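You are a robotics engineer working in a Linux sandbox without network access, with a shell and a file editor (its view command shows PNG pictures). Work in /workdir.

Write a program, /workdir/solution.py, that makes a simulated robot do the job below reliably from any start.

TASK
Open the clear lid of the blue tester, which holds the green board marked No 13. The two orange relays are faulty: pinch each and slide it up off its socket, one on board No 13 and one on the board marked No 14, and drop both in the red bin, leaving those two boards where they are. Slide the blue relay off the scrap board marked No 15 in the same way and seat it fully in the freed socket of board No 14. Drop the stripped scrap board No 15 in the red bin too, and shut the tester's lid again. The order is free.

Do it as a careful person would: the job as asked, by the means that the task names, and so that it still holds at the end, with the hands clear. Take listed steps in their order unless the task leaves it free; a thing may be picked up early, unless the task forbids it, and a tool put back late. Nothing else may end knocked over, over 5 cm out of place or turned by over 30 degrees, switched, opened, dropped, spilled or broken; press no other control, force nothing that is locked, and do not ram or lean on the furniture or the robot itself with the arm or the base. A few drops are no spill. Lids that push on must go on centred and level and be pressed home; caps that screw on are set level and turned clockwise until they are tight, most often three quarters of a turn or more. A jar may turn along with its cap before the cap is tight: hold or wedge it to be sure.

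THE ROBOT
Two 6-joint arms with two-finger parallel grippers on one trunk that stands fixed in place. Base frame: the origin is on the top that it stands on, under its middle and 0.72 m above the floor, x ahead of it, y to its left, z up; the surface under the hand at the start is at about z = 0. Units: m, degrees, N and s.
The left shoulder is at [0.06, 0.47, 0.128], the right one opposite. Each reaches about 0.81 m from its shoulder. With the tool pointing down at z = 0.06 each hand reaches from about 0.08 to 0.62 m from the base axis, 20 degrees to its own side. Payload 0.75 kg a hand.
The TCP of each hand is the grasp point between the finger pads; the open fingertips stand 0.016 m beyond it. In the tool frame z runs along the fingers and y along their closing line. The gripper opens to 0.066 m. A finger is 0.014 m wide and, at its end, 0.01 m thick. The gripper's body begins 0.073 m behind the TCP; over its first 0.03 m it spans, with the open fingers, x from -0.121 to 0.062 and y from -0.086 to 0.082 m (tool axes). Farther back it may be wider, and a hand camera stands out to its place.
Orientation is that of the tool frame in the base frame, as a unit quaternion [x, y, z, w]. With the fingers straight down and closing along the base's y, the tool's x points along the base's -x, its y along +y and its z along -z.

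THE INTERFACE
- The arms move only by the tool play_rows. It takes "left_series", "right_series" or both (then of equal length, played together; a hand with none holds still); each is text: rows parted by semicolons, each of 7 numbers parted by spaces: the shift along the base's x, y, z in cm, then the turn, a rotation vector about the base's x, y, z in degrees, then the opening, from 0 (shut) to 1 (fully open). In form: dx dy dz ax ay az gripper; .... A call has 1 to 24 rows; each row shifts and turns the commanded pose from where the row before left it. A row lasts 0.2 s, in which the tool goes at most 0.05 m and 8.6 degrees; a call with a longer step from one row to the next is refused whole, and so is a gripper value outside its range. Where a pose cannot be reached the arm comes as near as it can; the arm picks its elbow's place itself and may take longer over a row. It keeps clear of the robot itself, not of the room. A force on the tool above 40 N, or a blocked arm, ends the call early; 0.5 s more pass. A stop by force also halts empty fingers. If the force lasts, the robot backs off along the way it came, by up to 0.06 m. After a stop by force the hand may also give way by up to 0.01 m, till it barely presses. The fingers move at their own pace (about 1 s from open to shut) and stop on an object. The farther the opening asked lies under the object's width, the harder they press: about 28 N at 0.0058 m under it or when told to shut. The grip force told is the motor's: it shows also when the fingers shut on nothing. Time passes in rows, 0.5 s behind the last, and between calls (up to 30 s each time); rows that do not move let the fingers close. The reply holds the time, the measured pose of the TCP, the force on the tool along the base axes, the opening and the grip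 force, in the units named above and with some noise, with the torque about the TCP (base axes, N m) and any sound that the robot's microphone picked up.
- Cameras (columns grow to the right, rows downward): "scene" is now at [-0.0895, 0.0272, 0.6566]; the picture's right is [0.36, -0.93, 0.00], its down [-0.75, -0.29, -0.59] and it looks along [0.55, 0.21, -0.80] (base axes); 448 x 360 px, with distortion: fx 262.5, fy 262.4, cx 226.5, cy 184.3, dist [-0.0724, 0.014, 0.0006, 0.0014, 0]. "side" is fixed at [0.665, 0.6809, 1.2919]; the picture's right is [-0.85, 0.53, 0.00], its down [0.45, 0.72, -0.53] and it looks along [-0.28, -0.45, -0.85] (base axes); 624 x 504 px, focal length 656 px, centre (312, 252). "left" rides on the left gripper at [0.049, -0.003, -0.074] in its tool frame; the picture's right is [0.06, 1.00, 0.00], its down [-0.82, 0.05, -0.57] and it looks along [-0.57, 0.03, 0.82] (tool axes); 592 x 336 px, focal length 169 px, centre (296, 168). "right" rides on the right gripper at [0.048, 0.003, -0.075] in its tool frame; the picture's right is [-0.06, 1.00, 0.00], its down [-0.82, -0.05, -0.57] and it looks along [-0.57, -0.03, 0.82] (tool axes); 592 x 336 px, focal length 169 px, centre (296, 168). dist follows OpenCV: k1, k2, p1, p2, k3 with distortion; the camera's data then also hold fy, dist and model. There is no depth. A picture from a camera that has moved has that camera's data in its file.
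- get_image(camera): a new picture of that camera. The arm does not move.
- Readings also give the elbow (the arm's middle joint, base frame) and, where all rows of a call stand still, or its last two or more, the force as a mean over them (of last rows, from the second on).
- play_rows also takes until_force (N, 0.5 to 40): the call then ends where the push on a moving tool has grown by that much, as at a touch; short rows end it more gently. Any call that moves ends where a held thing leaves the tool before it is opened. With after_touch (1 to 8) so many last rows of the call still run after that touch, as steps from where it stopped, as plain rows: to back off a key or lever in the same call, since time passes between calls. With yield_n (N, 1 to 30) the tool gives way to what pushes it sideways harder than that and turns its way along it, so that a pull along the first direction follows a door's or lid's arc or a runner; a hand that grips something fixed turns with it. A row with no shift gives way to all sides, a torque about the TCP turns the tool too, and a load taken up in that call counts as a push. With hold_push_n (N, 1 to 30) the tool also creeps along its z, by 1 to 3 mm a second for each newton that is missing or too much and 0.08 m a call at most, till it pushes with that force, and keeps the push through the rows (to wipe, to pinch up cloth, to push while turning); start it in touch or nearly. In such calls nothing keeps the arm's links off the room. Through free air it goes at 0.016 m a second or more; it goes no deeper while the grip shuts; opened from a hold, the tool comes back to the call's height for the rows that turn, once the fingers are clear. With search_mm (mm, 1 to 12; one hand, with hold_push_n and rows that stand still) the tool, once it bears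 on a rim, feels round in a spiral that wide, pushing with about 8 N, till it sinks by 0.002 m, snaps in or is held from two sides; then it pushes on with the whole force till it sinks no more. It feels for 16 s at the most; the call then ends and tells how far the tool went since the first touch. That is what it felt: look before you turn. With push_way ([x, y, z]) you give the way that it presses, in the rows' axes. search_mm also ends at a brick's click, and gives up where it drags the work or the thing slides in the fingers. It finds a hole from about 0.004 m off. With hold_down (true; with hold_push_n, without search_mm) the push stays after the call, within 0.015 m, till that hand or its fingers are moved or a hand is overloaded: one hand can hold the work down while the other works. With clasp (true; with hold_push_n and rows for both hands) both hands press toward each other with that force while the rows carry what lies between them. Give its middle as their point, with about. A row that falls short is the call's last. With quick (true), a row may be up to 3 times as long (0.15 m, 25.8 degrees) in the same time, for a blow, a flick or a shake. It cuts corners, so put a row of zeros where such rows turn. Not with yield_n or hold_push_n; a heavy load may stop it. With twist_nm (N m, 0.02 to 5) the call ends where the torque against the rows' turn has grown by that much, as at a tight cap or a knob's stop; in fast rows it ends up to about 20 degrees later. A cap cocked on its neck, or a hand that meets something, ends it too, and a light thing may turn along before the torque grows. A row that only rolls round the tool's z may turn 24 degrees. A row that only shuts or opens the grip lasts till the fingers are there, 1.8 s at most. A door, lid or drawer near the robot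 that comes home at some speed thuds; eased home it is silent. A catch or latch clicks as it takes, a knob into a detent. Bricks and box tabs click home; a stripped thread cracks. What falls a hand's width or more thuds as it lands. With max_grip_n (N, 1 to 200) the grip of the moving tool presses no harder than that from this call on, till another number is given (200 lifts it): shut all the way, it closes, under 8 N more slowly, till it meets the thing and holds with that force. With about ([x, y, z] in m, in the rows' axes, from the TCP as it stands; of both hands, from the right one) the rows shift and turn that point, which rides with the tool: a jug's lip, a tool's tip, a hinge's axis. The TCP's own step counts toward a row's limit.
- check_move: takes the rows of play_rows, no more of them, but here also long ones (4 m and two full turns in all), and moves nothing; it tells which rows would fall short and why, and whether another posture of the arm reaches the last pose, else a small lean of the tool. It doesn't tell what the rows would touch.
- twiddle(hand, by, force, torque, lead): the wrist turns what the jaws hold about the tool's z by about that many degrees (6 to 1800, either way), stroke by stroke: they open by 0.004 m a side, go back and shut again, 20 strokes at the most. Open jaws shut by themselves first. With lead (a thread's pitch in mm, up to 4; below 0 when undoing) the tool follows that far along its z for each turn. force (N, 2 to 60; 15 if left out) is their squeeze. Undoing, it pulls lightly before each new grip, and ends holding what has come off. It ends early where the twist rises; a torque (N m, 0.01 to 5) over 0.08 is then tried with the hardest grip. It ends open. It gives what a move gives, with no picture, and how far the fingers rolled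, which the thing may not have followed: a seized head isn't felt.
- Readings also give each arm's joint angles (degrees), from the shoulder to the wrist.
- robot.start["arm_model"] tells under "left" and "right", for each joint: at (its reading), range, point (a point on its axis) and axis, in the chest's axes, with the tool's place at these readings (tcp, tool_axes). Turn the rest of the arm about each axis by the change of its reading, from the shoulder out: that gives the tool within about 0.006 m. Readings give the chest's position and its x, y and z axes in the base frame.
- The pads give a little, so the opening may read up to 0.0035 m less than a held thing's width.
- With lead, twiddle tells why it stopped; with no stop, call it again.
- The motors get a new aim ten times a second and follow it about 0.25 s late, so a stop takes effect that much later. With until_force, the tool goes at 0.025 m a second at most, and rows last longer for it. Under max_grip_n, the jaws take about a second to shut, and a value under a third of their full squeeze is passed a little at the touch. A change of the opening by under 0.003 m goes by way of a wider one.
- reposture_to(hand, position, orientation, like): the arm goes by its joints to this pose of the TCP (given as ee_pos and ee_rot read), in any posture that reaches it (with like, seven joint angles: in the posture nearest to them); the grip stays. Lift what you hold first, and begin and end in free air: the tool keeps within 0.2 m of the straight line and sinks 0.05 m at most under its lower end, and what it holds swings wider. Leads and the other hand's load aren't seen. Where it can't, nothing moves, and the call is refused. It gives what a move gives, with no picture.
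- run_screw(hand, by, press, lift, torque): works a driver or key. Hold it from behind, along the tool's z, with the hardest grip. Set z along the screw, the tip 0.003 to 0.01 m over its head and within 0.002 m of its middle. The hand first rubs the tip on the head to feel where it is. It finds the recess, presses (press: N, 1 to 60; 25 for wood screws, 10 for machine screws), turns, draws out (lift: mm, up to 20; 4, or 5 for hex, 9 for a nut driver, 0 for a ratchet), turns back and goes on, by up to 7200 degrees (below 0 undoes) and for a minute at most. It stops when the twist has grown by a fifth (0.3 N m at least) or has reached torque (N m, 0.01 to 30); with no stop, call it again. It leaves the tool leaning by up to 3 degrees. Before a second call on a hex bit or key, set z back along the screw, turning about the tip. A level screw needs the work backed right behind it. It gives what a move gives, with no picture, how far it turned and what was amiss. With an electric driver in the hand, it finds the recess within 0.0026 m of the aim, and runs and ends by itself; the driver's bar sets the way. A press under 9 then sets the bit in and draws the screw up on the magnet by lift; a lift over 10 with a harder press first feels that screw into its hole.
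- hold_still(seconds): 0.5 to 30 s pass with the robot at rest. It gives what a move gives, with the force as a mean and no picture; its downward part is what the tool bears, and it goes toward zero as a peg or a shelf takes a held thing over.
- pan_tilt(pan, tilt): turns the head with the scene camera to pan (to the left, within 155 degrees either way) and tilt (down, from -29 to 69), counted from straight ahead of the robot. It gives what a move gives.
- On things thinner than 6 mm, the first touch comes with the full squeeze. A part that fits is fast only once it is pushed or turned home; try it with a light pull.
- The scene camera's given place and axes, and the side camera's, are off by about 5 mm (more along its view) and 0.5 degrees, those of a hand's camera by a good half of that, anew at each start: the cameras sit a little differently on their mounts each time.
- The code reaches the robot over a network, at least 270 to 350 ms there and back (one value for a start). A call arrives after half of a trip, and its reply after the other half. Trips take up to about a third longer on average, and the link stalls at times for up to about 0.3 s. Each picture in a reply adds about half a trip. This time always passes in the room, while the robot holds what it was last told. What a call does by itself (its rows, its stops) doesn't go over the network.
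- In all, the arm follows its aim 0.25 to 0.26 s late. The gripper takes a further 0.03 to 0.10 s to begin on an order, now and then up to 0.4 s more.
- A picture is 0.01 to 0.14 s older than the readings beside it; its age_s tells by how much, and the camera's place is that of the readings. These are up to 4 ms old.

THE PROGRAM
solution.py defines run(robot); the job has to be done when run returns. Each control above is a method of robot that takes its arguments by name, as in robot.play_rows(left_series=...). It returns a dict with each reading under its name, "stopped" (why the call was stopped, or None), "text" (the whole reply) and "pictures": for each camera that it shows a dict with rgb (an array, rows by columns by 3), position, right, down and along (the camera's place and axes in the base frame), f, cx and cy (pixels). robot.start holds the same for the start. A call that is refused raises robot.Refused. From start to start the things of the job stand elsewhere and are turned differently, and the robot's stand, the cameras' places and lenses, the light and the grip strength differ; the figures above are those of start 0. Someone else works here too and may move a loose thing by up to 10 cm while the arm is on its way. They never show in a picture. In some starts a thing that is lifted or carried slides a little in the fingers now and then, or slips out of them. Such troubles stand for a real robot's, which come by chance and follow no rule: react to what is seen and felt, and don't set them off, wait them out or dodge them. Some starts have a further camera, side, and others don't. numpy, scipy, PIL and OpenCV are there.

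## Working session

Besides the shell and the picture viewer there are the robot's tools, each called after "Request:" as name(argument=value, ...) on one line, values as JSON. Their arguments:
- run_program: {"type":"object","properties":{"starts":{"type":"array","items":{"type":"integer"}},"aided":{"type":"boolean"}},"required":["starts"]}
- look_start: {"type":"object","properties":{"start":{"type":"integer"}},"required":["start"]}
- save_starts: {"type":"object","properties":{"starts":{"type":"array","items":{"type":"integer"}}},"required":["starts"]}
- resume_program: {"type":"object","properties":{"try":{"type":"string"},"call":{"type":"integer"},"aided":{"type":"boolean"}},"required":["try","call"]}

Start 0 reads:
time: 0.0
left_ee_pos: [0.2418, 0.342, 0.3804]
left_ee_rot: [0.0, 1.0, 0.003, -0.002]
left_ft_force: [-0.9, 1.1, -0.1]
left_torque: [-0.05, -0.02, -0.01]
left_opening: 0.0657
left_grasp_force: 0.2
left_joint angles: [35.2, -18.1, 0.0, 78.5, -0.1, 120.1, 35.1]
left_elbow: [0.0303, 0.4911, 0.4318]
right_ee_pos: [0.3006, -0.4697, 0.3265]
right_ee_rot: [0.0, 1.0, 0.001, -0.003]
right_ft_force: [0.1, -0.8, -0.5]
right_torque: [0.03, 0.03, -0.02]
right_opening: 0.0662
right_grasp_force: 0.1
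right_joint angles: [0.0, -19.3, 0.0, 90.7, 0.1, 108.9, 0.0]
right_elbow: [0.0173, -0.4715, 0.4315]
chest position: [0.0001, 0.0001, 0.128]
chest axes: [[1.0, 0.0, 0.0], [0.0, 1.0, 0.0], [0.0, 0.0, 1.0]]
head pan, tilt: [21.1, 53.6]
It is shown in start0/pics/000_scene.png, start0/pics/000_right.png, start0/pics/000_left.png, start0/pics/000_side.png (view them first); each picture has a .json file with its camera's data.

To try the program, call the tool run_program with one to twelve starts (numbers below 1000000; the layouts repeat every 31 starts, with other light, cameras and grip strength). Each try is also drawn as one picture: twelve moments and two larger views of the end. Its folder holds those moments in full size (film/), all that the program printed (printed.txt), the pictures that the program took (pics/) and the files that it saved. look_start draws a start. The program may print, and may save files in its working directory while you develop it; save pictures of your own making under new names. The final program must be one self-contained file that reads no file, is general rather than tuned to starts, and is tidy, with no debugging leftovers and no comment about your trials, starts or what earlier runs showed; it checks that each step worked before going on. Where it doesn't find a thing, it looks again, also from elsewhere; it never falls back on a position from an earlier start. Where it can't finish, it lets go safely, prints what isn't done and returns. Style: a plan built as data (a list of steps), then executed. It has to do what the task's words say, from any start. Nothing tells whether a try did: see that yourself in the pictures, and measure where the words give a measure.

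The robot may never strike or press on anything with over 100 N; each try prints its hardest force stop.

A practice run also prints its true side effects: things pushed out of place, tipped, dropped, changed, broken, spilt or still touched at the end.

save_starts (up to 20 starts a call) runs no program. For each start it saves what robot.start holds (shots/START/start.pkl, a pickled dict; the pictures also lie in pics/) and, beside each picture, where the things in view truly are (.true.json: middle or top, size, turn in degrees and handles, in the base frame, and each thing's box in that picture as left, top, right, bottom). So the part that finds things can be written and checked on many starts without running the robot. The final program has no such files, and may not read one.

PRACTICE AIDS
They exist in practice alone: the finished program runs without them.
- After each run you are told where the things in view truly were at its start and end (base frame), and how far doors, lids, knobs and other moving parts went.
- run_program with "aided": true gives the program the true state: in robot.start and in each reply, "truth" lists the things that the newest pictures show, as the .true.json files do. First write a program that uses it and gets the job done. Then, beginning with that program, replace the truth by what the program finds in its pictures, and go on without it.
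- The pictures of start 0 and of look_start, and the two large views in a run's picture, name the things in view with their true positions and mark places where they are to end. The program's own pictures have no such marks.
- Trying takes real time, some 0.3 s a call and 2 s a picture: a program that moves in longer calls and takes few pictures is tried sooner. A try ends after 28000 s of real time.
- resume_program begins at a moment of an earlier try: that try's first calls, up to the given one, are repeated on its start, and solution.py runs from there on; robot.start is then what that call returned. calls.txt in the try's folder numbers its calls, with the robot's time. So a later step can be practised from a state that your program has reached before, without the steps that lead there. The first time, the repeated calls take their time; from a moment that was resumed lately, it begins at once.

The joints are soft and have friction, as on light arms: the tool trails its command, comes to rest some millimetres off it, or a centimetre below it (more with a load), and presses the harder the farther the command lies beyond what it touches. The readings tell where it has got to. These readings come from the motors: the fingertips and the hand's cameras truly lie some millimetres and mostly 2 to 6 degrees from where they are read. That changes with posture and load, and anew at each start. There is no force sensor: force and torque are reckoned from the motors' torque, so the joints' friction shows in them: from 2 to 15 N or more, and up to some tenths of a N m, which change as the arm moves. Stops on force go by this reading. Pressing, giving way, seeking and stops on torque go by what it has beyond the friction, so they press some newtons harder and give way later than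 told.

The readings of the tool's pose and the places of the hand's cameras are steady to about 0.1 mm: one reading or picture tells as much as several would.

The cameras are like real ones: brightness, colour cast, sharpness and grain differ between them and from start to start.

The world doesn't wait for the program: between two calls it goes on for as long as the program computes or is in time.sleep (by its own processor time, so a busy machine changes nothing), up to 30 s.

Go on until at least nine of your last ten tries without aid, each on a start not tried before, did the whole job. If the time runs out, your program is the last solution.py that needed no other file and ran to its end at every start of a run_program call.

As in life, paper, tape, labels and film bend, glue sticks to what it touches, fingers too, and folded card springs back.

```bash
cd /workdir; ls -laR . | head -50; cat start0/pics/*.json; nproc; free -g; python3 -c "import cv2, scipy, numpy, sys; print(cv2.__version__, scipy.__version__, numpy.__version__, sys.version)"; pip list 2>/dev/null
```

```text
.:
total 16
drwxr-xr-x  4 agent agent 4096 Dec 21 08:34 .
drwxr-xr-x 22 root  root  4096 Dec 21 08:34 ..
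drwxr-xr-x  2 agent agent 4096 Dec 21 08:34 pics
drwxr-xr-x  3 agent agent 4096 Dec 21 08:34 start0

./pics:
total 8
drwxr-xr-x 2 agent agent 4096 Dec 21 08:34 .
drwxr-xr-x 4 agent agent 4096 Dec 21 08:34 ..

./start0:
total 12
drwxr-xr-x 3 agent agent 4096 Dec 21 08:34 .
drwxr-xr-x 4 agent agent 4096 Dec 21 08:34 ..
drwxr-xr-x 2 agent agent 4096 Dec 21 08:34 pics

./start0/pics:
total 1292
drwxr-xr-x 2 agent agent   4096 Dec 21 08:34 .
drwxr-xr-x 3 agent agent   4096 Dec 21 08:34 ..
-rw-r--r-- 1 agent agent    197 Jan  1  1970 000_left.json
-rw-r--r-- 1 agent agent 275569 Jan  1  1970 000_left.png
-rw-r--r-- 1 agent agent    196 Jan  1  1970 000_right.json
-rw-r--r-- 1 agent agent 269883 Jan  1  1970 000_right.png
-rw-r--r-- 1 agent agent    276 Jan  1  1970 000_scene.json
-rw-r--r-- 1 agent agent 243376 Jan  1  1970 000_scene.png
-rw-r--r-- 1 agent agent    196 Jan  1  1970 000_side.json
-rw-r--r-- 1 agent agent 501581 Jan  1  1970 000_side.png
{"position": [0.1927, 0.3398, 0.4552], "right": [-0.0591, 0.9982, 0.0048], "down": [0.8189, 0.0457, 0.5721], "along": [0.5709, 0.0377, -0.8202], "f": 169.2, "cx": 296.0, "cy": 168.0, "age_s": 0.02}{"position": [0.2547, -0.466, 0.402], "right": [0.0603, 0.9982, 0.0008], "down": [0.8198, -0.05, 0.5705], "along": [0.5695, -0.0337, -0.8213], "f": 169.2, "cx": 296.0, "cy": 168.0, "age_s": 0.032}{"position": [-0.0895, 0.0272, 0.6566], "right": [0.3596, -0.9331, 0.0], "down": [-0.7509, -0.2894, -0.5937], "along": [0.5539, 0.2135, -0.8047], "f": 262.5, "cx": 226.5, "cy": 184.3, "fy": 262.4, "dist": [-0.0724, 0.014, 0.0006, 0.0014, 0], "model": "radial", "age_s": 0.026}{"position": [0.665, 0.6809, 1.2919], "right": [-0.8452, 0.5345, 0.0], "down": [0.453, 0.7163, -0.5307], "along": [-0.2836, -0.4485, -0.8476], "f": 656.3, "cx": 312.0, "cy":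 252.0, "age_s": 0.031}2
               total        used        free      shared  buff/cache   available
Mem:               3           0           3           0           0           3
Swap:              0           0           0
4.12.0 1.16.1 2.3.5 3.13.15 (main, Aug  5 2026, 12:25:43) [GCC 15.3.0]
```

View /workdir/start0/pics/000_scene.png

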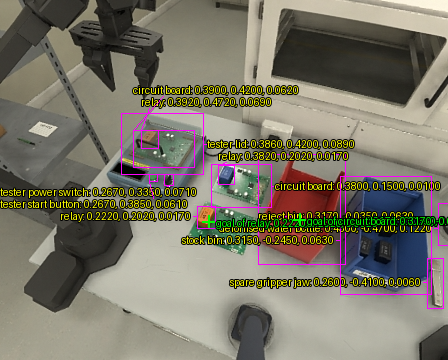

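View /workdir/start0/pics/000_side.png

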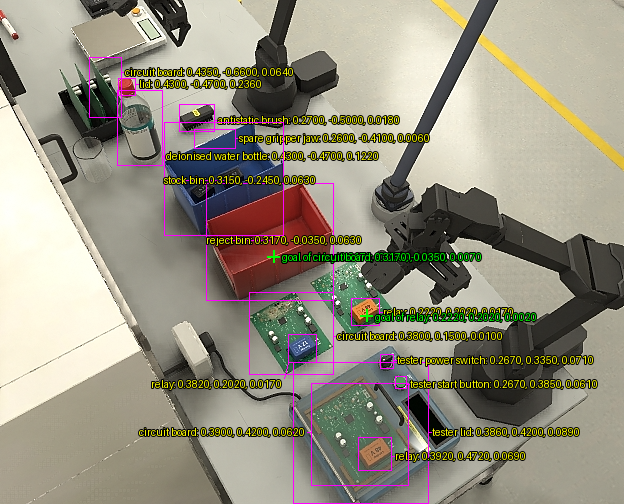

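View /workdir/start0/pics/000_left.png

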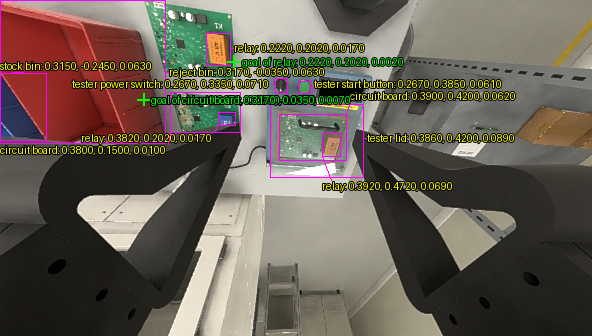

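View /workdir/start0/pics/000_right.png

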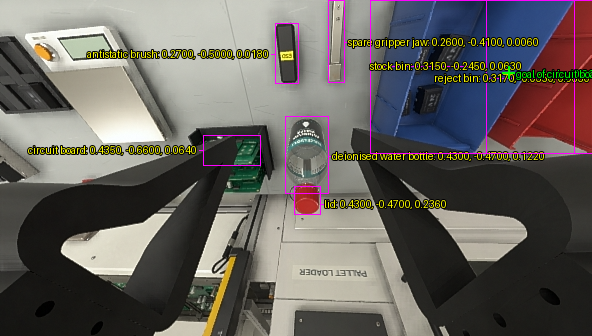

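Request:
save_starts(starts=[0,1,2,3,4,5,6,7,8,9,10,11,12,13,14,15,16,17,18,19])

```text
shots/0: start.pkl, pics/000_scene.true.json, pics/000_right.true.json, pics/000_left.true.json, pics/000_side.true.json
shots/1: start.pkl, pics/000_scene.true.json, pics/000_right.true.json, pics/000_left.true.json, pics/000_side.true.json
shots/2: start.pkl, pics/000_scene.true.json, pics/000_right.true.json, pics/000_left.true.json, pics/000_side.true.json
shots/3: start.pkl, pics/000_scene.true.json, pics/000_right.true.json, pics/000_left.true.json, pics/000_side.true.json
shots/4: start.pkl, pics/000_scene.true.json, pics/000_right.true.json, pics/000_left.true.json, pics/000_side.true.json
shots/5: start.pkl, pics/000_scene.true.json, pics/000_right.true.json, pics/000_left.true.json, pics/000_side.true.json
shots/6: start.pkl, pics/000_scene.true.json, pics/000_right.true.json, pics/000_left.true.json, pics/000_side.true.json
shots/7: start.pkl, pics/000_scene.true.json, pics/000_right.true.json, pics/000_left.true.json, pics/000_side.true.json
shots/8: start.pkl, pics/000_scene.true.json, pics/000_right.true.json, pics/000_left.true.json, pics/000_side.true.json
shots/9: start.pkl, pics/000_scene.true.json, pics/000_right.true.json, pics/000_left.true.json, pics/000_side.true.json
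shots/10: start.pkl, pics/000_scene.true.json, pics/000_right.true.json, pics/000_left.true.json, pics/000_side.true.json
shots/11: start.pkl, pics/000_scene.true.json, pics/000_right.true.json, pics/000_left.true.json, pics/000_side.true.json
shots/12: start.pkl, pics/000_scene.true.json, pics/000_right.true.json, pics/000_left.true.json, pics/000_side.true.json
shots/13: start.pkl, pics/000_scene.true.json, pics/000_right.true.json, pics/000_left.true.json, pics/000_side.true.json
shots/14: start.pkl, pics/000_scene.true.json, pics/000_right.true.json, pics/000_left.true.json, pics/000_side.true.json
shots/15: start.pkl, pics/000_scene.true.json, pics/000_right.true.json, pics/000_left.true.json, pics/000_side.true.json
shots/16: start.pkl, pics/000_scene.true.json, pics/000_right.true.json, pics/000_left.true.json, pics/000_side.true.json
shots/17: start.pkl, pics/000_scene.true.json, pics/000_right.true.json, pics/000_left.true.json, pics/000_side.true.json
shots/18: start.pkl, pics/000_scene.true.json, pics/000_right.true.json, pics/000_left.true.json, pics/000_side.true.json
shots/19: start.pkl, pics/000_scene.true.json, pics/000_right.true.json, pics/000_left.true.json, pics/000_side.true.json
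```

Request:
save_starts(starts=[20,21,22,23,24,25,26,27,28,29,30,31,32,33,34,35,36,37,38,39])

```text
shots/20: start.pkl, pics/000_scene.true.json, pics/000_right.true.json, pics/000_left.true.json, pics/000_side.true.json
shots/21: start.pkl, pics/000_scene.true.json, pics/000_right.true.json, pics/000_left.true.json, pics/000_side.true.json
shots/22: start.pkl, pics/000_scene.true.json, pics/000_right.true.json, pics/000_left.true.json, pics/000_side.true.json
shots/23: start.pkl, pics/000_scene.true.json, pics/000_right.true.json, pics/000_left.true.json, pics/000_side.true.json
shots/24: start.pkl, pics/000_scene.true.json, pics/000_right.true.json, pics/000_left.true.json, pics/000_side.true.json
shots/25: start.pkl, pics/000_scene.true.json, pics/000_right.true.json, pics/000_left.true.json, pics/000_side.true.json
shots/26: start.pkl, pics/000_scene.true.json, pics/000_right.true.json, pics/000_left.true.json, pics/000_side.true.json
shots/27: start.pkl, pics/000_scene.true.json, pics/000_right.true.json, pics/000_left.true.json, pics/000_side.true.json
shots/28: start.pkl, pics/000_scene.true.json, pics/000_right.true.json, pics/000_left.true.json, pics/000_side.true.json
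shots/29: start.pkl, pics/000_scene.true.json, pics/000_right.true.json, pics/000_left.true.json, pics/000_side.true.json
shots/30: start.pkl, pics/000_scene.true.json, pics/000_right.true.json, pics/000_left.true.json, pics/000_side.true.json
shots/31: start.pkl, pics/000_scene.true.json, pics/000_right.true.json, pics/000_left.true.json, pics/000_side.true.json
shots/32: start.pkl, pics/000_scene.true.json, pics/000_right.true.json, pics/000_left.true.json, pics/000_side.true.json
shots/33: start.pkl, pics/000_scene.true.json, pics/000_right.true.json, pics/000_left.true.json, pics/000_side.true.json
shots/34: start.pkl, pics/000_scene.true.json, pics/000_right.true.json, pics/000_left.true.json, pics/000_side.true.json
shots/35: start.pkl, pics/000_scene.true.json, pics/000_right.true.json, pics/000_left.true.json, pics/000_side.true.json
shots/36: start.pkl, pics/000_scene.true.json, pics/000_right.true.json, pics/000_left.true.json, pics/000_side.true.json
shots/37: start.pkl, pics/000_scene.true.json, pics/000_right.true.json, pics/000_left.true.json, pics/000_side.true.json
shots/38: start.pkl, pics/000_scene.true.json, pics/000_right.true.json, pics/000_left.true.json, pics/000_side.true.json
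shots/39: start.pkl, pics/000_scene.true.json, pics/000_right.true.json, pics/000_left.true.json, pics/000_side.true.json
```

```bash
cd /workdir; ls shots/0 shots/0/pics; cat shots/0/pics/000_side.true.json; echo; python3 -c "
import pickle
s=pickle.load(open('shots/0/start.pkl','rb'))
for k,v in s.items():
    if k!='pictures': print(k, ':', v)
for k,v in s['pictures'].items(): print(k,{a:(b if a!='rgb' else b.shape) for a,b in v.items()})
"
```

```text
shots/0:
pics
start.pkl

shots/0/pics:
000_left.json
000_left.png
000_left.true.json
000_right.json
000_right.png
000_right.true.json
000_scene.json
000_scene.png
000_scene.true.json
000_side.json
000_side.png
000_side.true.json
{"time_s": 0.0, "things": [{"name": "tester lid", "centre": [0.386, 0.42, 0.089], "handles": [[0.327, 0.42, 0.132]], "moves": "turns", "axis": [0.0, 1.0, 0.0], "pivot": [0.471, 0.42, 0.064], "now": -0.0, "shut_open": [0.0, 85.0], "box": [293, 362, 428, 503]}, {"name": "relay", "centre": [0.392, 0.472, 0.069], "size": [0.032, 0.05, 0.03], "yaw": -90.0, "tilt": 0, "foot_top_z": [0.054, 0.084], "box": [358, 437, 391, 470]}, {"name": "reject bin", "centre": [0.317, -0.035, 0.063], "size": [0.15, 0.235, 0.125], "yaw": 85.0, "tilt": 0, "foot_top_z": [0.0, 0.125], "handles": [[0.431, -0.045, 0.065]], "box": [206, 183, 333, 300]}, {"name": "relay", "centre": [0.222, 0.202, 0.017], "size": [0.032, 0.05, 0.03], "yaw": -90.0, "tilt": 0, "foot_top_z": [0.002, 0.032], "box": [351, 298, 379, 325]}, {"name": "relay", "centre": [0.382, 0.202, 0.017], "size": [0.032, 0.05, 0.03], "yaw": -90.0, "tilt": 0, "foot_top_z": [0.002, 0.032], "box": [288, 334, 316, 362]}, {"name": "relay socket of board No 14", "top": [0.222, 0.202, 0.002], "size": [0.034, 0.052], "yaw": -90.0}, {"name": "circuit board", "centre": [0.38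, 0.15, 0.01], "size": [0.158, 0.118, 0.02], "yaw": -90.0, "tilt": 0, "foot_top_z": [0.0, 0.02], "box": [249, 292, 333, 374]}, {"name": "lid", "centre": [0.43, -0.47, 0.236], "size": [0.035, 0.035, 0.022], "yaw": -90.0, "tilt": 0, "foot_top_z": [0.225, 0.247], "box": [118, 78, 135, 95]}, {"name": "deionised water bottle", "centre": [0.43, -0.47, 0.122], "size": [0.076, 0.076, 0.243], "yaw": -90.0, "tilt": 0, "foot_top_z": [0.0, 0.243], "box": [117, 90, 162, 165]}, {"name": "antistatic brush", "centre": [0.27, -0.5, 0.018], "size": [0.032, 0.09, 0.036], "yaw": -90.0, "tilt": 0, "foot_top_z": [0.0, 0.036], "box": [179, 104, 214, 131]}, {"name": "tester power switch", "centre": [0.267, 0.335, 0.071], "handles": [[0.267, 0.335, 0.078]], "moves": "turns", "axis": [0.0, 0.0, -1.0], "pivot": [0.267, 0.335, 0.052], "now": 0.0, "shut_open": [0.0, 90.0], "box": [380, 354, 393, 368]}, {"name": "tester start button", "centre": [0.267, 0.385, 0.061], "handles": [[0.267, 0.385, 0.065]], "moves": "slides", "axis": [0.0, 0.0, -1.0], "now": -0.0, "shut_open": [0.0, 0.004], "box": [395, 376, 406, 388]}, {"name": "spare gripper jaw", "centre": [0.26, -0.41, 0.006], "size": [0.024, 0.12, 0.012], "yaw": -90.0, "tilt": 0, "foot_top_z": [0.0, 0.012], "box": [194, 129, 235, 148]}, {"name": "circuit board", "centre": [0.435, -0.66, 0.064], "size": [0.158, 0.118, 0.02], "yaw": -90.0, "tilt": 91, "foot_top_z": [0.005, 0.123], "box": [89, 57, 121, 117]}, {"name": "circuit board", "centre": [0.39, 0.42, 0.062], "size": [0.158, 0.118, 0.02], "yaw": -90.0, "tilt": 0, "foot_top_z": [0.052, 0.072], "box": [311, 383, 408, 485]}, {"name": "stock bin", "centre": [0.315, -0.245, 0.063], "size": [0.15, 0.235, 0.125], "yaw": -90.0, "tilt": 0, "foot_top_z": [0.0, 0.125], "handles": [[0.201, -0.245, 0.065]], "box":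 [164, 122, 283, 235]}]}
stopped : None
text : time: 0.0
left_ee_pos: [0.2418, 0.342, 0.3804]
left_ee_rot: [0.0, 1.0, 0.003, -0.002]
left_ft_force: [-0.9, 1.1, -0.1]
left_torque: [-0.05, -0.02, -0.01]
left_opening: 0.0657
left_grasp_force: 0.2
left_joint angles: [35.2, -18.1, 0.0, 78.5, -0.1, 120.1, 35.1]
left_elbow: [0.0303, 0.4911, 0.4318]
right_ee_pos: [0.3006, -0.4697, 0.3265]
right_ee_rot: [0.0, 1.0, 0.001, -0.003]
right_ft_force: [0.1, -0.8, -0.5]
right_torque: [0.03, 0.03, -0.02]
right_opening: 0.0662
right_grasp_force: 0.1
right_joint angles: [0.0, -19.3, 0.0, 90.7, 0.1, 108.9, 0.0]
right_elbow: [0.0173, -0.4715, 0.4315]
chest position: [0.0001, 0.0001, 0.128]
chest axes: [[1.0, 0.0, 0.0], [0.0, 1.0, 0.0], [0.0, 0.0, 1.0]]
head pan, tilt: [21.1, 53.6]
time : 0.0
left_ee_pos : [0.2418, 0.342, 0.3804]
left_ee_rot : [0.0, 1.0, 0.003, -0.002]
left_ft_force : [-0.9, 1.1, -0.1]
left_torque : [-0.05, -0.02, -0.01]
left_opening : 0.0657
left_grasp_force : 0.2
left_joint angles : [35.2, -18.1, 0.0, 78.5, -0.1, 120.1, 35.1]
left_elbow : [0.0303, 0.4911, 0.4318]
right_ee_pos : [0.3006, -0.4697, 0.3265]
right_ee_rot : [0.0, 1.0, 0.001, -0.003]
right_ft_force : [0.1, -0.8, -0.5]
right_torque : [0.03, 0.03, -0.02]
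right_opening : 0.0662
right_grasp_force : 0.1
right_joint angles : [0.0, -19.3, 0.0, 90.7, 0.1, 108.9, 0.0]
right_elbow : [0.0173, -0.4715, 0.4315]
chest position : [0.0001, 0.0001, 0.128]
chest axes : [[1.0, 0.0, 0.0], [0.0, 1.0, 0.0], [0.0, 0.0, 1.0]]
head pan, tilt : [21.1, 53.6]
arm_model : {'left': {'at': [35.19, -18.15, 0.0, 78.46, -0.06, 120.08, 35.07], 'range': [[-175.0, 175.0], [-104.0, 70.0], [0.0, 0.0], [2.0, 178.0], [-175.0, 175.0], [-105.0, 126.0], [-175.0, 175.0]], 'point': [[0.06, 0.47, -0.048], [0.06, 0.47, 0.0], [0.06, 0.47, 0.0], [0.0299, 0.4912, 0.3037], [0.1719, 0.3911, 0.4027], [0.2429, 0.341, 0.4522], [0.2423, 0.3415, 0.3475]], 'axis': [[0.0, 0.0, -1.0], [0.5763, 0.8172, 0.0], [0.0, 0.0, 0.0], [0.5763, 0.8172, 0.0], [-0.71, 0.5007, -0.4952], [0.5759, 0.8175, 0.0008], [0.0051, -0.0046, 1.0]], 'slides': [False, False, False, False, False, False, False], 'tcp': [0.2419, 0.342, 0.2525], 'tool_axes': [[-1.0, 0.0008, 0.0043], [0.0008, 1.0, 0.0046], [-0.0043, 0.0046, -1.0]]}, 'right': {'at': [0.01, -19.25, 0.0, 90.73, 0.09, 108.89, 0.02], 'range': [[-175.0, 175.0], [-104.0, 70.0], [0.0, 0.0], [2.0, 178.0], [-175.0, 175.0], [-105.0, 126.0], [-175.0, 175.0]], 'point': [[0.06, -0.47, -0.048], [0.06, -0.47, 0.0], [0.06, -0.47, 0.0], [0.0173, -0.47, 0.3029], [0.2069, -0.47, 0.3664], [0.3018, -0.47, 0.3982], [0.3011, -0.4698, 0.2935]], 'axis': [[0.0, 0.0, 1.0], [-0.0001, 1.0, 0.0], [0.0, 0.0, 0.0], [-0.0001, 1.0, 0.0], [0.9482, 0.0001, 0.3177], [-0.0006, 1.0, 0.0015], [-0.0064, 0.0015, -1.0]], 'slides': [False, False, False, False, False, False, False], 'tcp': [0.3006, -0.4697, 0.1985], 'tool_axes': [[-1.0, 0.0004, 0.0056], [0.0005, 1.0, 0.0015], [-0.0056, 0.0015, -1.0]]}}
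scene {'position': array([-0.0895,  0.0272,  0.6566]), 'right': array([ 0.3596, -0.9331,  0.    ]), 'down': array([-0.7509, -0.2894, -0.5937]), 'along': array([ 0.5539,  0.2135, -0.8047]), 'f': 262.5, 'cx': 226.5, 'cy': 184.3, 'fy': 262.4, 'dist': array([-0.0724,  0.014 ,  0.0006,  0.0014,  0.    ]), 'model': 'radial', 'age_s': 0.026, 'rgb': (360, 448, 3)}
right {'position': array([ 0.2547, -0.466 ,  0.402 ]), 'right': array([6.030e-02, 9.982e-01, 8.000e-04]), 'down': array([ 0.8198, -0.05  ,  0.5705]), 'along': array([ 0.5695, -0.0337, -0.8213]), 'f': 169.2, 'cx': 296.0, 'cy': 168.0, 'age_s': 0.032, 'rgb': (336, 592, 3)}
left {'position': array([0.1927, 0.3398, 0.4552]), 'right': array([-0.0591,  0.9982,  0.0048]), 'down': array([0.8189, 0.0457, 0.5721]), 'along': array([ 0.5709,  0.0377, -0.8202]), 'f': 169.2, 'cx': 296.0, 'cy': 168.0, 'age_s': 0.02, 'rgb': (336, 592, 3)}
side {'position': array([0.665 , 0.6809, 1.2919]), 'right': array([-0.8452,  0.5345,  0.    ]), 'down': array([ 0.453 ,  0.7163, -0.5307]), 'along': array([-0.2836, -0.4485, -0.8476]), 'f': 656.3, 'cx': 312.0, 'cy': 252.0, 'age_s': 0.031, 'rgb': (504, 624, 3)}
```

```bash
cd /workdir; mkdir -p tools view; cat > tools/summ.py <<'E'
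import pickle, json, glob, numpy as np
for i in range(40):
    s=pickle.load(open(f'shots/{i}/start.pkl','rb'))
    th={}
    for f in glob.glob(f'shots/{i}/pics/*.true.json'):
        for t in json.load(open(f))['things']:
            th[(t['name'],tuple(t.get('centre',t.get('top'))))]=t
    print(i, list(s['pictures']), 'L',s['left_ee_pos'],'R',s['right_ee_pos'], s['head pan, tilt'] if 'head pan, tilt' in s else '', s['chest position'])
    for (n,c),t in sorted(th.items()):
        if n in('tester lid',): print('    ',n,c,t['handles'],t['axis'],t['pivot'])
        elif n in ('relay','reject bin','circuit board','relay socket of board No 14'): print('    ',n,c,t['yaw'],t.get('tilt'))
E
python3 tools/summ.py | head -150
```

```text
0 ['scene', 'right', 'left', 'side'] L [0.2418, 0.342, 0.3804] R [0.3006, -0.4697, 0.3265] [21.1, 53.6] [0.0001, 0.0001, 0.128]
     circuit board (0.38, 0.15, 0.01) -90.0 0
     circuit board (0.39, 0.42, 0.062) -90.0 0
     circuit board (0.435, -0.66, 0.064) -90.0 91
     reject bin (0.317, -0.035, 0.063) 85.0 0
     relay (0.222, 0.202, 0.017) -90.0 0
     relay (0.382, 0.202, 0.017) -90.0 0
     relay (0.392, 0.472, 0.069) -90.0 0
     relay socket of board No 14 (0.222, 0.202, 0.002) -90.0 None
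     tester lid (0.386, 0.42, 0.089) [[0.327, 0.42, 0.132]] [0.0, 1.0, 0.0] [0.471, 0.42, 0.064]
1 ['scene', 'right', 'left', 'side'] L [0.3274, 0.3547, 0.3293] R [0.3005, -0.4698, 0.326] [21.8, 46.3] [-0.0, -0.0, 0.128]
     circuit board (0.38, 0.1, 0.01) -90.0 0
     circuit board (0.39, 0.37, 0.062) -90.0 0
     reject bin (0.335, -0.09, 0.063) 100.0 0
     relay (0.222, 0.152, 0.017) -90.0 0
     relay (0.382, 0.152, 0.017) -90.0 0
     relay (0.392, 0.422, 0.069) -90.0 0
     relay socket of board No 14 (0.222, 0.152, 0.002) -90.0 None
     tester lid (0.386, 0.37, 0.089) [[0.327, 0.37, 0.132]] [0.0, 1.0, 0.0] [0.471, 0.37, 0.064]
2 ['scene', 'right', 'left', 'side'] L [0.2743, 0.3562, 0.3711] R [0.3001, -0.4699, 0.3264] [7.5, 50.4] [-0.0001, -0.0001, 0.1281]
     circuit board (0.38, 0.1, 0.01) -90.0 0
     circuit board (0.39, 0.37, 0.062) -90.0 0
     reject bin (0.406, -0.095, 0.063) 85.0 0
     relay (0.222, 0.152, 0.017) -90.0 0
     relay (0.29, -0.321, 0.019) -92.0 0
     relay (0.382, 0.152, 0.017) -90.0 0
     relay (0.392, 0.422, 0.069) -90.0 0
     relay socket of board No 14 (0.222, 0.152, 0.002) -90.0 None
     tester lid (0.386, 0.37, 0.089) [[0.327, 0.37, 0.132]] [0.0, 1.0, 0.0] [0.471, 0.37, 0.064]
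3 ['scene', 'right', 'left', 'side'] L [0.2358, 0.3467, 0.3712] R [0.3004, -0.4701, 0.3259] [25.1, 53.3] [-0.0, 0.0, 0.128]
     circuit board (0.38, 0.2, 0.01) -90.0 0
     circuit board (0.435, -0.61, 0.064) -90.0 91
     circuit board (0.475, -0.61, 0.064) -90.0 91
     circuit board (0.515, -0.61, 0.064) -90.0 91
     reject bin (0.369, 0.017, 0.063) -92.0 0
     relay (0.222, 0.252, 0.017) -90.0 0
     relay (0.382, 0.252, 0.017) -90.0 0
     relay (0.392, 0.522, 0.069) -90.0 0
     relay socket of board No 14 (0.222, 0.252, 0.002) -90.0 None
     tester lid (0.386, 0.47, 0.089) [[0.327, 0.47, 0.132]] [0.0, 1.0, 0.0] [0.471, 0.47, 0.064]
4 ['scene', 'right', 'left', 'side'] L [0.2692, 0.3208, 0.3294] R [0.3006, -0.47, 0.3266] [16.2, 58.6] [-0.0001, -0.0001, 0.1279]
     circuit board (0.38, 0.2, 0.01) -90.0 0
     circuit board (0.39, 0.47, 0.062) -90.0 0
     circuit board (0.435, -0.61, 0.064) -90.0 91
     reject bin (0.416, -0.004, 0.063) -88.0 0
     relay (0.222, 0.252, 0.017) -90.0 0
     relay (0.382, 0.252, 0.017) -90.0 0
     relay (0.392, 0.522, 0.069) -90.0 0
     relay socket of board No 14 (0.222, 0.252, 0.002) -90.0 None
     tester lid (0.386, 0.47, 0.089) [[0.327, 0.47, 0.132]] [0.0, 1.0, 0.0] [0.471, 0.47, 0.064]
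5 ['scene', 'right', 'left', 'side'] L [0.2688, 0.3206, 0.354] R [0.3005, -0.47, 0.3263] [20.9, 55.3] [0.0002, -0.0002, 0.1279]
     circuit board (0.38, 0.15, 0.01) -90.0 0
     circuit board (0.39, 0.42, 0.062) -90.0 0
     circuit board (0.435, -0.66, 0.064) -90.0 91
     reject bin (0.249, -0.049, 0.063) -74.0 0
     relay (0.222, 0.202, 0.017) -90.0 0
     relay (0.382, 0.202, 0.017) -90.0 0
     relay (0.392, 0.472, 0.069) -90.0 0
     relay socket of board No 14 (0.222, 0.202, 0.002) -90.0 None
     tester lid (0.386, 0.42, 0.089) [[0.327, 0.42, 0.132]] [0.0, 1.0, 0.0] [0.471, 0.42, 0.064]
6 ['scene', 'right', 'left', 'side'] L [0.3154, 0.4231, 0.3592] R [0.3003, -0.4697, 0.3265] [11.9, 62.5] [-0.0001, 0.0, 0.1279]
     circuit board (0.38, 0.15, 0.01) -90.0 0
     circuit board (0.39, 0.42, 0.062) -90.0 0
     circuit board (0.435, -0.66, 0.064) -90.0 91
     reject bin (0.198, -0.067, 0.063) 84.0 0
     relay (0.222, 0.202, 0.017) -90.0 0
     relay (0.382, 0.202, 0.017) -90.0 0
     relay (0.392, 0.472, 0.069) -90.0 0
     relay socket of board No 14 (0.222, 0.202, 0.002) -90.0 None
     tester lid (0.386, 0.42, 0.089) [[0.327, 0.42, 0.132]] [0.0, 1.0, 0.0] [0.471, 0.42, 0.064]
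7 ['scene', 'right', 'left', 'side'] L [0.2835, 0.431, 0.3645] R [0.3002, -0.4702, 0.3261] [21.4, 56.3] [0.0002, -0.0, 0.128]
     circuit board (0.38, 0.15, 0.01) -90.0 0
     circuit board (0.39, 0.42, 0.062) -90.0 0
     circuit board (0.435, -0.66, 0.064) -90.0 91
     reject bin (0.221, -0.049, 0.063) 74.0 0
     relay (0.222, 0.202, 0.017) -90.0 0
     relay (0.382, 0.202, 0.017) -90.0 0
     relay (0.392, 0.472, 0.069) -90.0 0
     relay socket of board No 14 (0.222, 0.202, 0.002) -90.0 None
     tester lid (0.386, 0.42, 0.089) [[0.327, 0.42, 0.132]] [0.0, 1.0, 0.0] [0.471, 0.42, 0.064]
8 ['scene', 'right', 'left', 'side'] L [0.306, 0.3387, 0.3292] R [0.3005, -0.4703, 0.3262] [19.1, 48.3] [-0.0001, -0.0, 0.128]
     circuit board (0.38, 0.2, 0.01) -90.0 0
     circuit board (0.39, 0.47, 0.062) -90.0 0
     circuit board (0.435, -0.61, 0.064) -90.0 91
     reject bin (0.358, 0.017, 0.063) 94.0 0
     relay (0.222, 0.252, 0.017) -90.0 0
     relay (0.382, 0.252, 0.017) -90.0 0
     relay (0.392, 0.522, 0.069) -90.0 0
     relay socket of board No 14 (0.222, 0.252, 0.002) -90.0 None
     tester lid (0.386, 0.47, 0.089) [[0.327, 0.47, 0.132]] [0.0, 1.0, 0.0] [0.471, 0.47, 0.064]
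9 ['scene', 'right', 'left', 'side'] L [0.2283, 0.3512, 0.3784] R [0.3006, -0.4702, 0.3265] [20.5, 50.7] [-0.0001, 0.0001, 0.1281]
     circuit board (0.38, 0.15, 0.01) -90.0 0
     circuit board (0.435, -0.66, 0.064) -90.0 91
     reject bin (0.354, -0.062, 0.063) 91.0 0
     relay (0.222, 0.202, 0.017) -90.0 0
     relay (0.29, -0.271, 0.019) -92.0 0
     relay (0.382, 0.202, 0.017) -90.0 0
     relay (0.392, 0.472, 0.069) -90.0 0
     relay socket of board No 14 (0.222, 0.202, 0.002) -90.0 None
     tester lid (0.386, 0.42, 0.089) [[0.327, 0.42, 0.132]] [0.0, 1.0, 0.0] [0.471, 0.42, 0.064]
10 ['scene', 'right', 'left', 'side'] L [0.2733, 0.3984, 0.3301] R [0.3004, -0.47, 0.3265] [22.3, 52.9] [-0.0, -0.0001, 0.128]
     circuit board (0.38, 0.15, 0.01) -90.0 0
     circuit board (0.39, 0.42, 0.062) -90.0 0
     circuit board (0.435, -0.66, 0.064) -90.0 91
     reject bin (0.252, -0.057, 0.063) 90.0 0
     relay (0.222, 0.202, 0.017) -90.0 0
     relay (0.382, 0.202, 0.017) -90.0 0
     relay (0.392, 0.472, 0.069) -90.0 0
     relay socket of board No 14 (0.222, 0.202, 0.002) -90.0 None
     tester lid (0.386, 0.42, 0.089) [[0.327, 0.42, 0.132]] [0.0, 1.0, 0.0] [0.471, 0.42, 0.064]
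11 ['scene', 'right', 'left', 'side'] L [0.3347, 0.3548, 0.3298] R [0.3004, -0.4701, 0.3263] [21.7, 48.6] [-0.0001, -0.0001, 0.1281]
     circuit board (0.38, 0.15, 0.01) -90.0 0
     circuit board (0.39, 0.42, 0.062) -90.0 0
     circuit board (0.435, -0.66, 0.064) -90.0 91
     reject bin (0.407, -0.046, 0.063) 74.0 0
     relay (0.222, 0.202, 0.017) -90.0 0
     relay (0.382, 0.202, 0.017) -90.0 0
     relay (0.392, 0.472, 0.069) -90.0 0
     relay socket of board No 14 (0.222, 0.202, 0.002) -90.0 None
     tester lid (0.386, 0.42, 0.089) [[0.327, 0.42, 0.132]] [0.0, 1.0, 0.0] [0.471, 0.42, 0.064]
12 ['scene', 'right', 'left', 'side'] L [0.3043, 0.3982, 0.3298] R [0.3008, -0.4699, 0.3262] [15.7, 58.2] [-0.0, -0.0002, 0.128]
     circuit board (0.38, 0.2, 0.01) -90.0 0
     circuit board (0.39, 0.47, 0.062) -90.0 0
     circuit board (0.435, -0.61, 0.064) -90.0 91
     reject bin (0.441, -0.016, 0.063) 84.0 0
     relay (0.222, 0.252, 0.017) -90.0 0
     relay (0.382, 0.252, 0.017) -90.0 0
     relay (0.392, 0.522, 0.069) -90.0 0
     relay socket of board No 14 (0.222, 0.252, 0.002) -90.0 None
     tester lid (0.386, 0.47, 0.089) [[0.327, 0.47, 0.132]] [0.0, 1.0, 0.0] [0.471, 0.47, 0.064]
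13 ['scene', 'right', 'left', 'side'] L [0.2887, 0.4153, 0.3299] R [0.3003, -0.47, 0.326] [14.9, 53.4] [0.0002, -0.0, 0.1278]
     circuit board (0.38, 0.15, 0.01) -90.0 0
     circuit board (0.39, 0.42, 0.062) -90.0 0
     circuit board (0.435, -0.66, 0.064) -90.0 91
     reject bin (0.235, -0.061, 0.063) 91.0 0
     relay (0.222, 0.202, 0.017) -90.0 0
     relay (0.382, 0.202, 0.017) -90.0 0
     relay (0.392, 0.472, 0.069) -90.0 0
     relay socket of board No 14 (0.222, 0.202, 0.002) -90.0 None
     tester lid (0.386, 0.42, 0.089) [[0.327, 0.42, 0.132]] [0.0, 1.0, 0.0] [0.471, 0.42, 0.064]
14 ['scene', 'right', 'left', 'side'] L [0.2726, 0.3563, 0.3301] R [0.3003, -0.47, 0.3262] [8.8, 55.9] [0.0001, -0.0001, 0.128]
     circuit board (0.38, 0.1, 0.01) -90.0 0
     circuit board (0.39, 0.37, 0.062) -90.0 0
     reject bin (0.416, -0.1, 0.063) -107.0 0
     relay (0.222, 0.152, 0.017) -90.0 0
     relay (0.382, 0.152, 0.017) -90.0 0
     relay (0.392, 0.422, 0.069) -90.0 0
     relay socket of board No 14 (0.222, 0.152, 0.002) -90.0 None
     tester lid (0.386, 0.37, 0.089) [[0.327, 0.37, 0.132]] [0.0, 1.0, 0.0] [0.471, 0.37, 0.064]
15 ['scene', 'right', 'left', 'side'] L [0.2575, 0.4011, 0.3614] R [0.3002, -0.4702, 0.3261] [15.3, 47.8] [-0.0, 0.0001, 0.1281]
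```

```bash
cd /workdir; cat > tools/mont.py <<'E'
import pickle, numpy as np, cv2, sys
cam=sys.argv[1]; ids=[int(a) for a in sys.argv[3:]]
ims=[]
for i in ids:
    s=pickle.load(open(f'shots/{i}/start.pkl','rb'))
    im=s['pictures'][cam]['rgb'][:,:,::-1].copy()
    cv2.putText(im,str(i),(5,20),0,0.7,(0,255,255),2)
    ims.append(im)
n=3
while len(ims)%n: ims.append(ims[0]*0)
cv2.imwrite(sys.argv[2],np.vstack([np.hstack(ims[k:k+n]) for k in range(0,len(ims),n)]))
E
python3 tools/mont.py scene view/m1.png 0 1 2 3 4 5 6 7 8; python3 -c "
import pickle,cv2
s=pickle.load(open('shots/0/start.pkl','rb'))
im=s['pictures']['side']['rgb'][:,:,::-1]
cv2.imwrite('view/a.png',cv2.resize(im[230:504,200:480],None,fx=4,fy=4,interpolation=cv2.INTER_CUBIC))
im=s['pictures']['scene']['rgb'][:,:,::-1]
cv2.imwrite('view/b.png',cv2.resize(im[90:290,90:360],None,fx=4,fy=4,interpolation=cv2.INTER_CUBIC))
"
```

```text
(no output)
```

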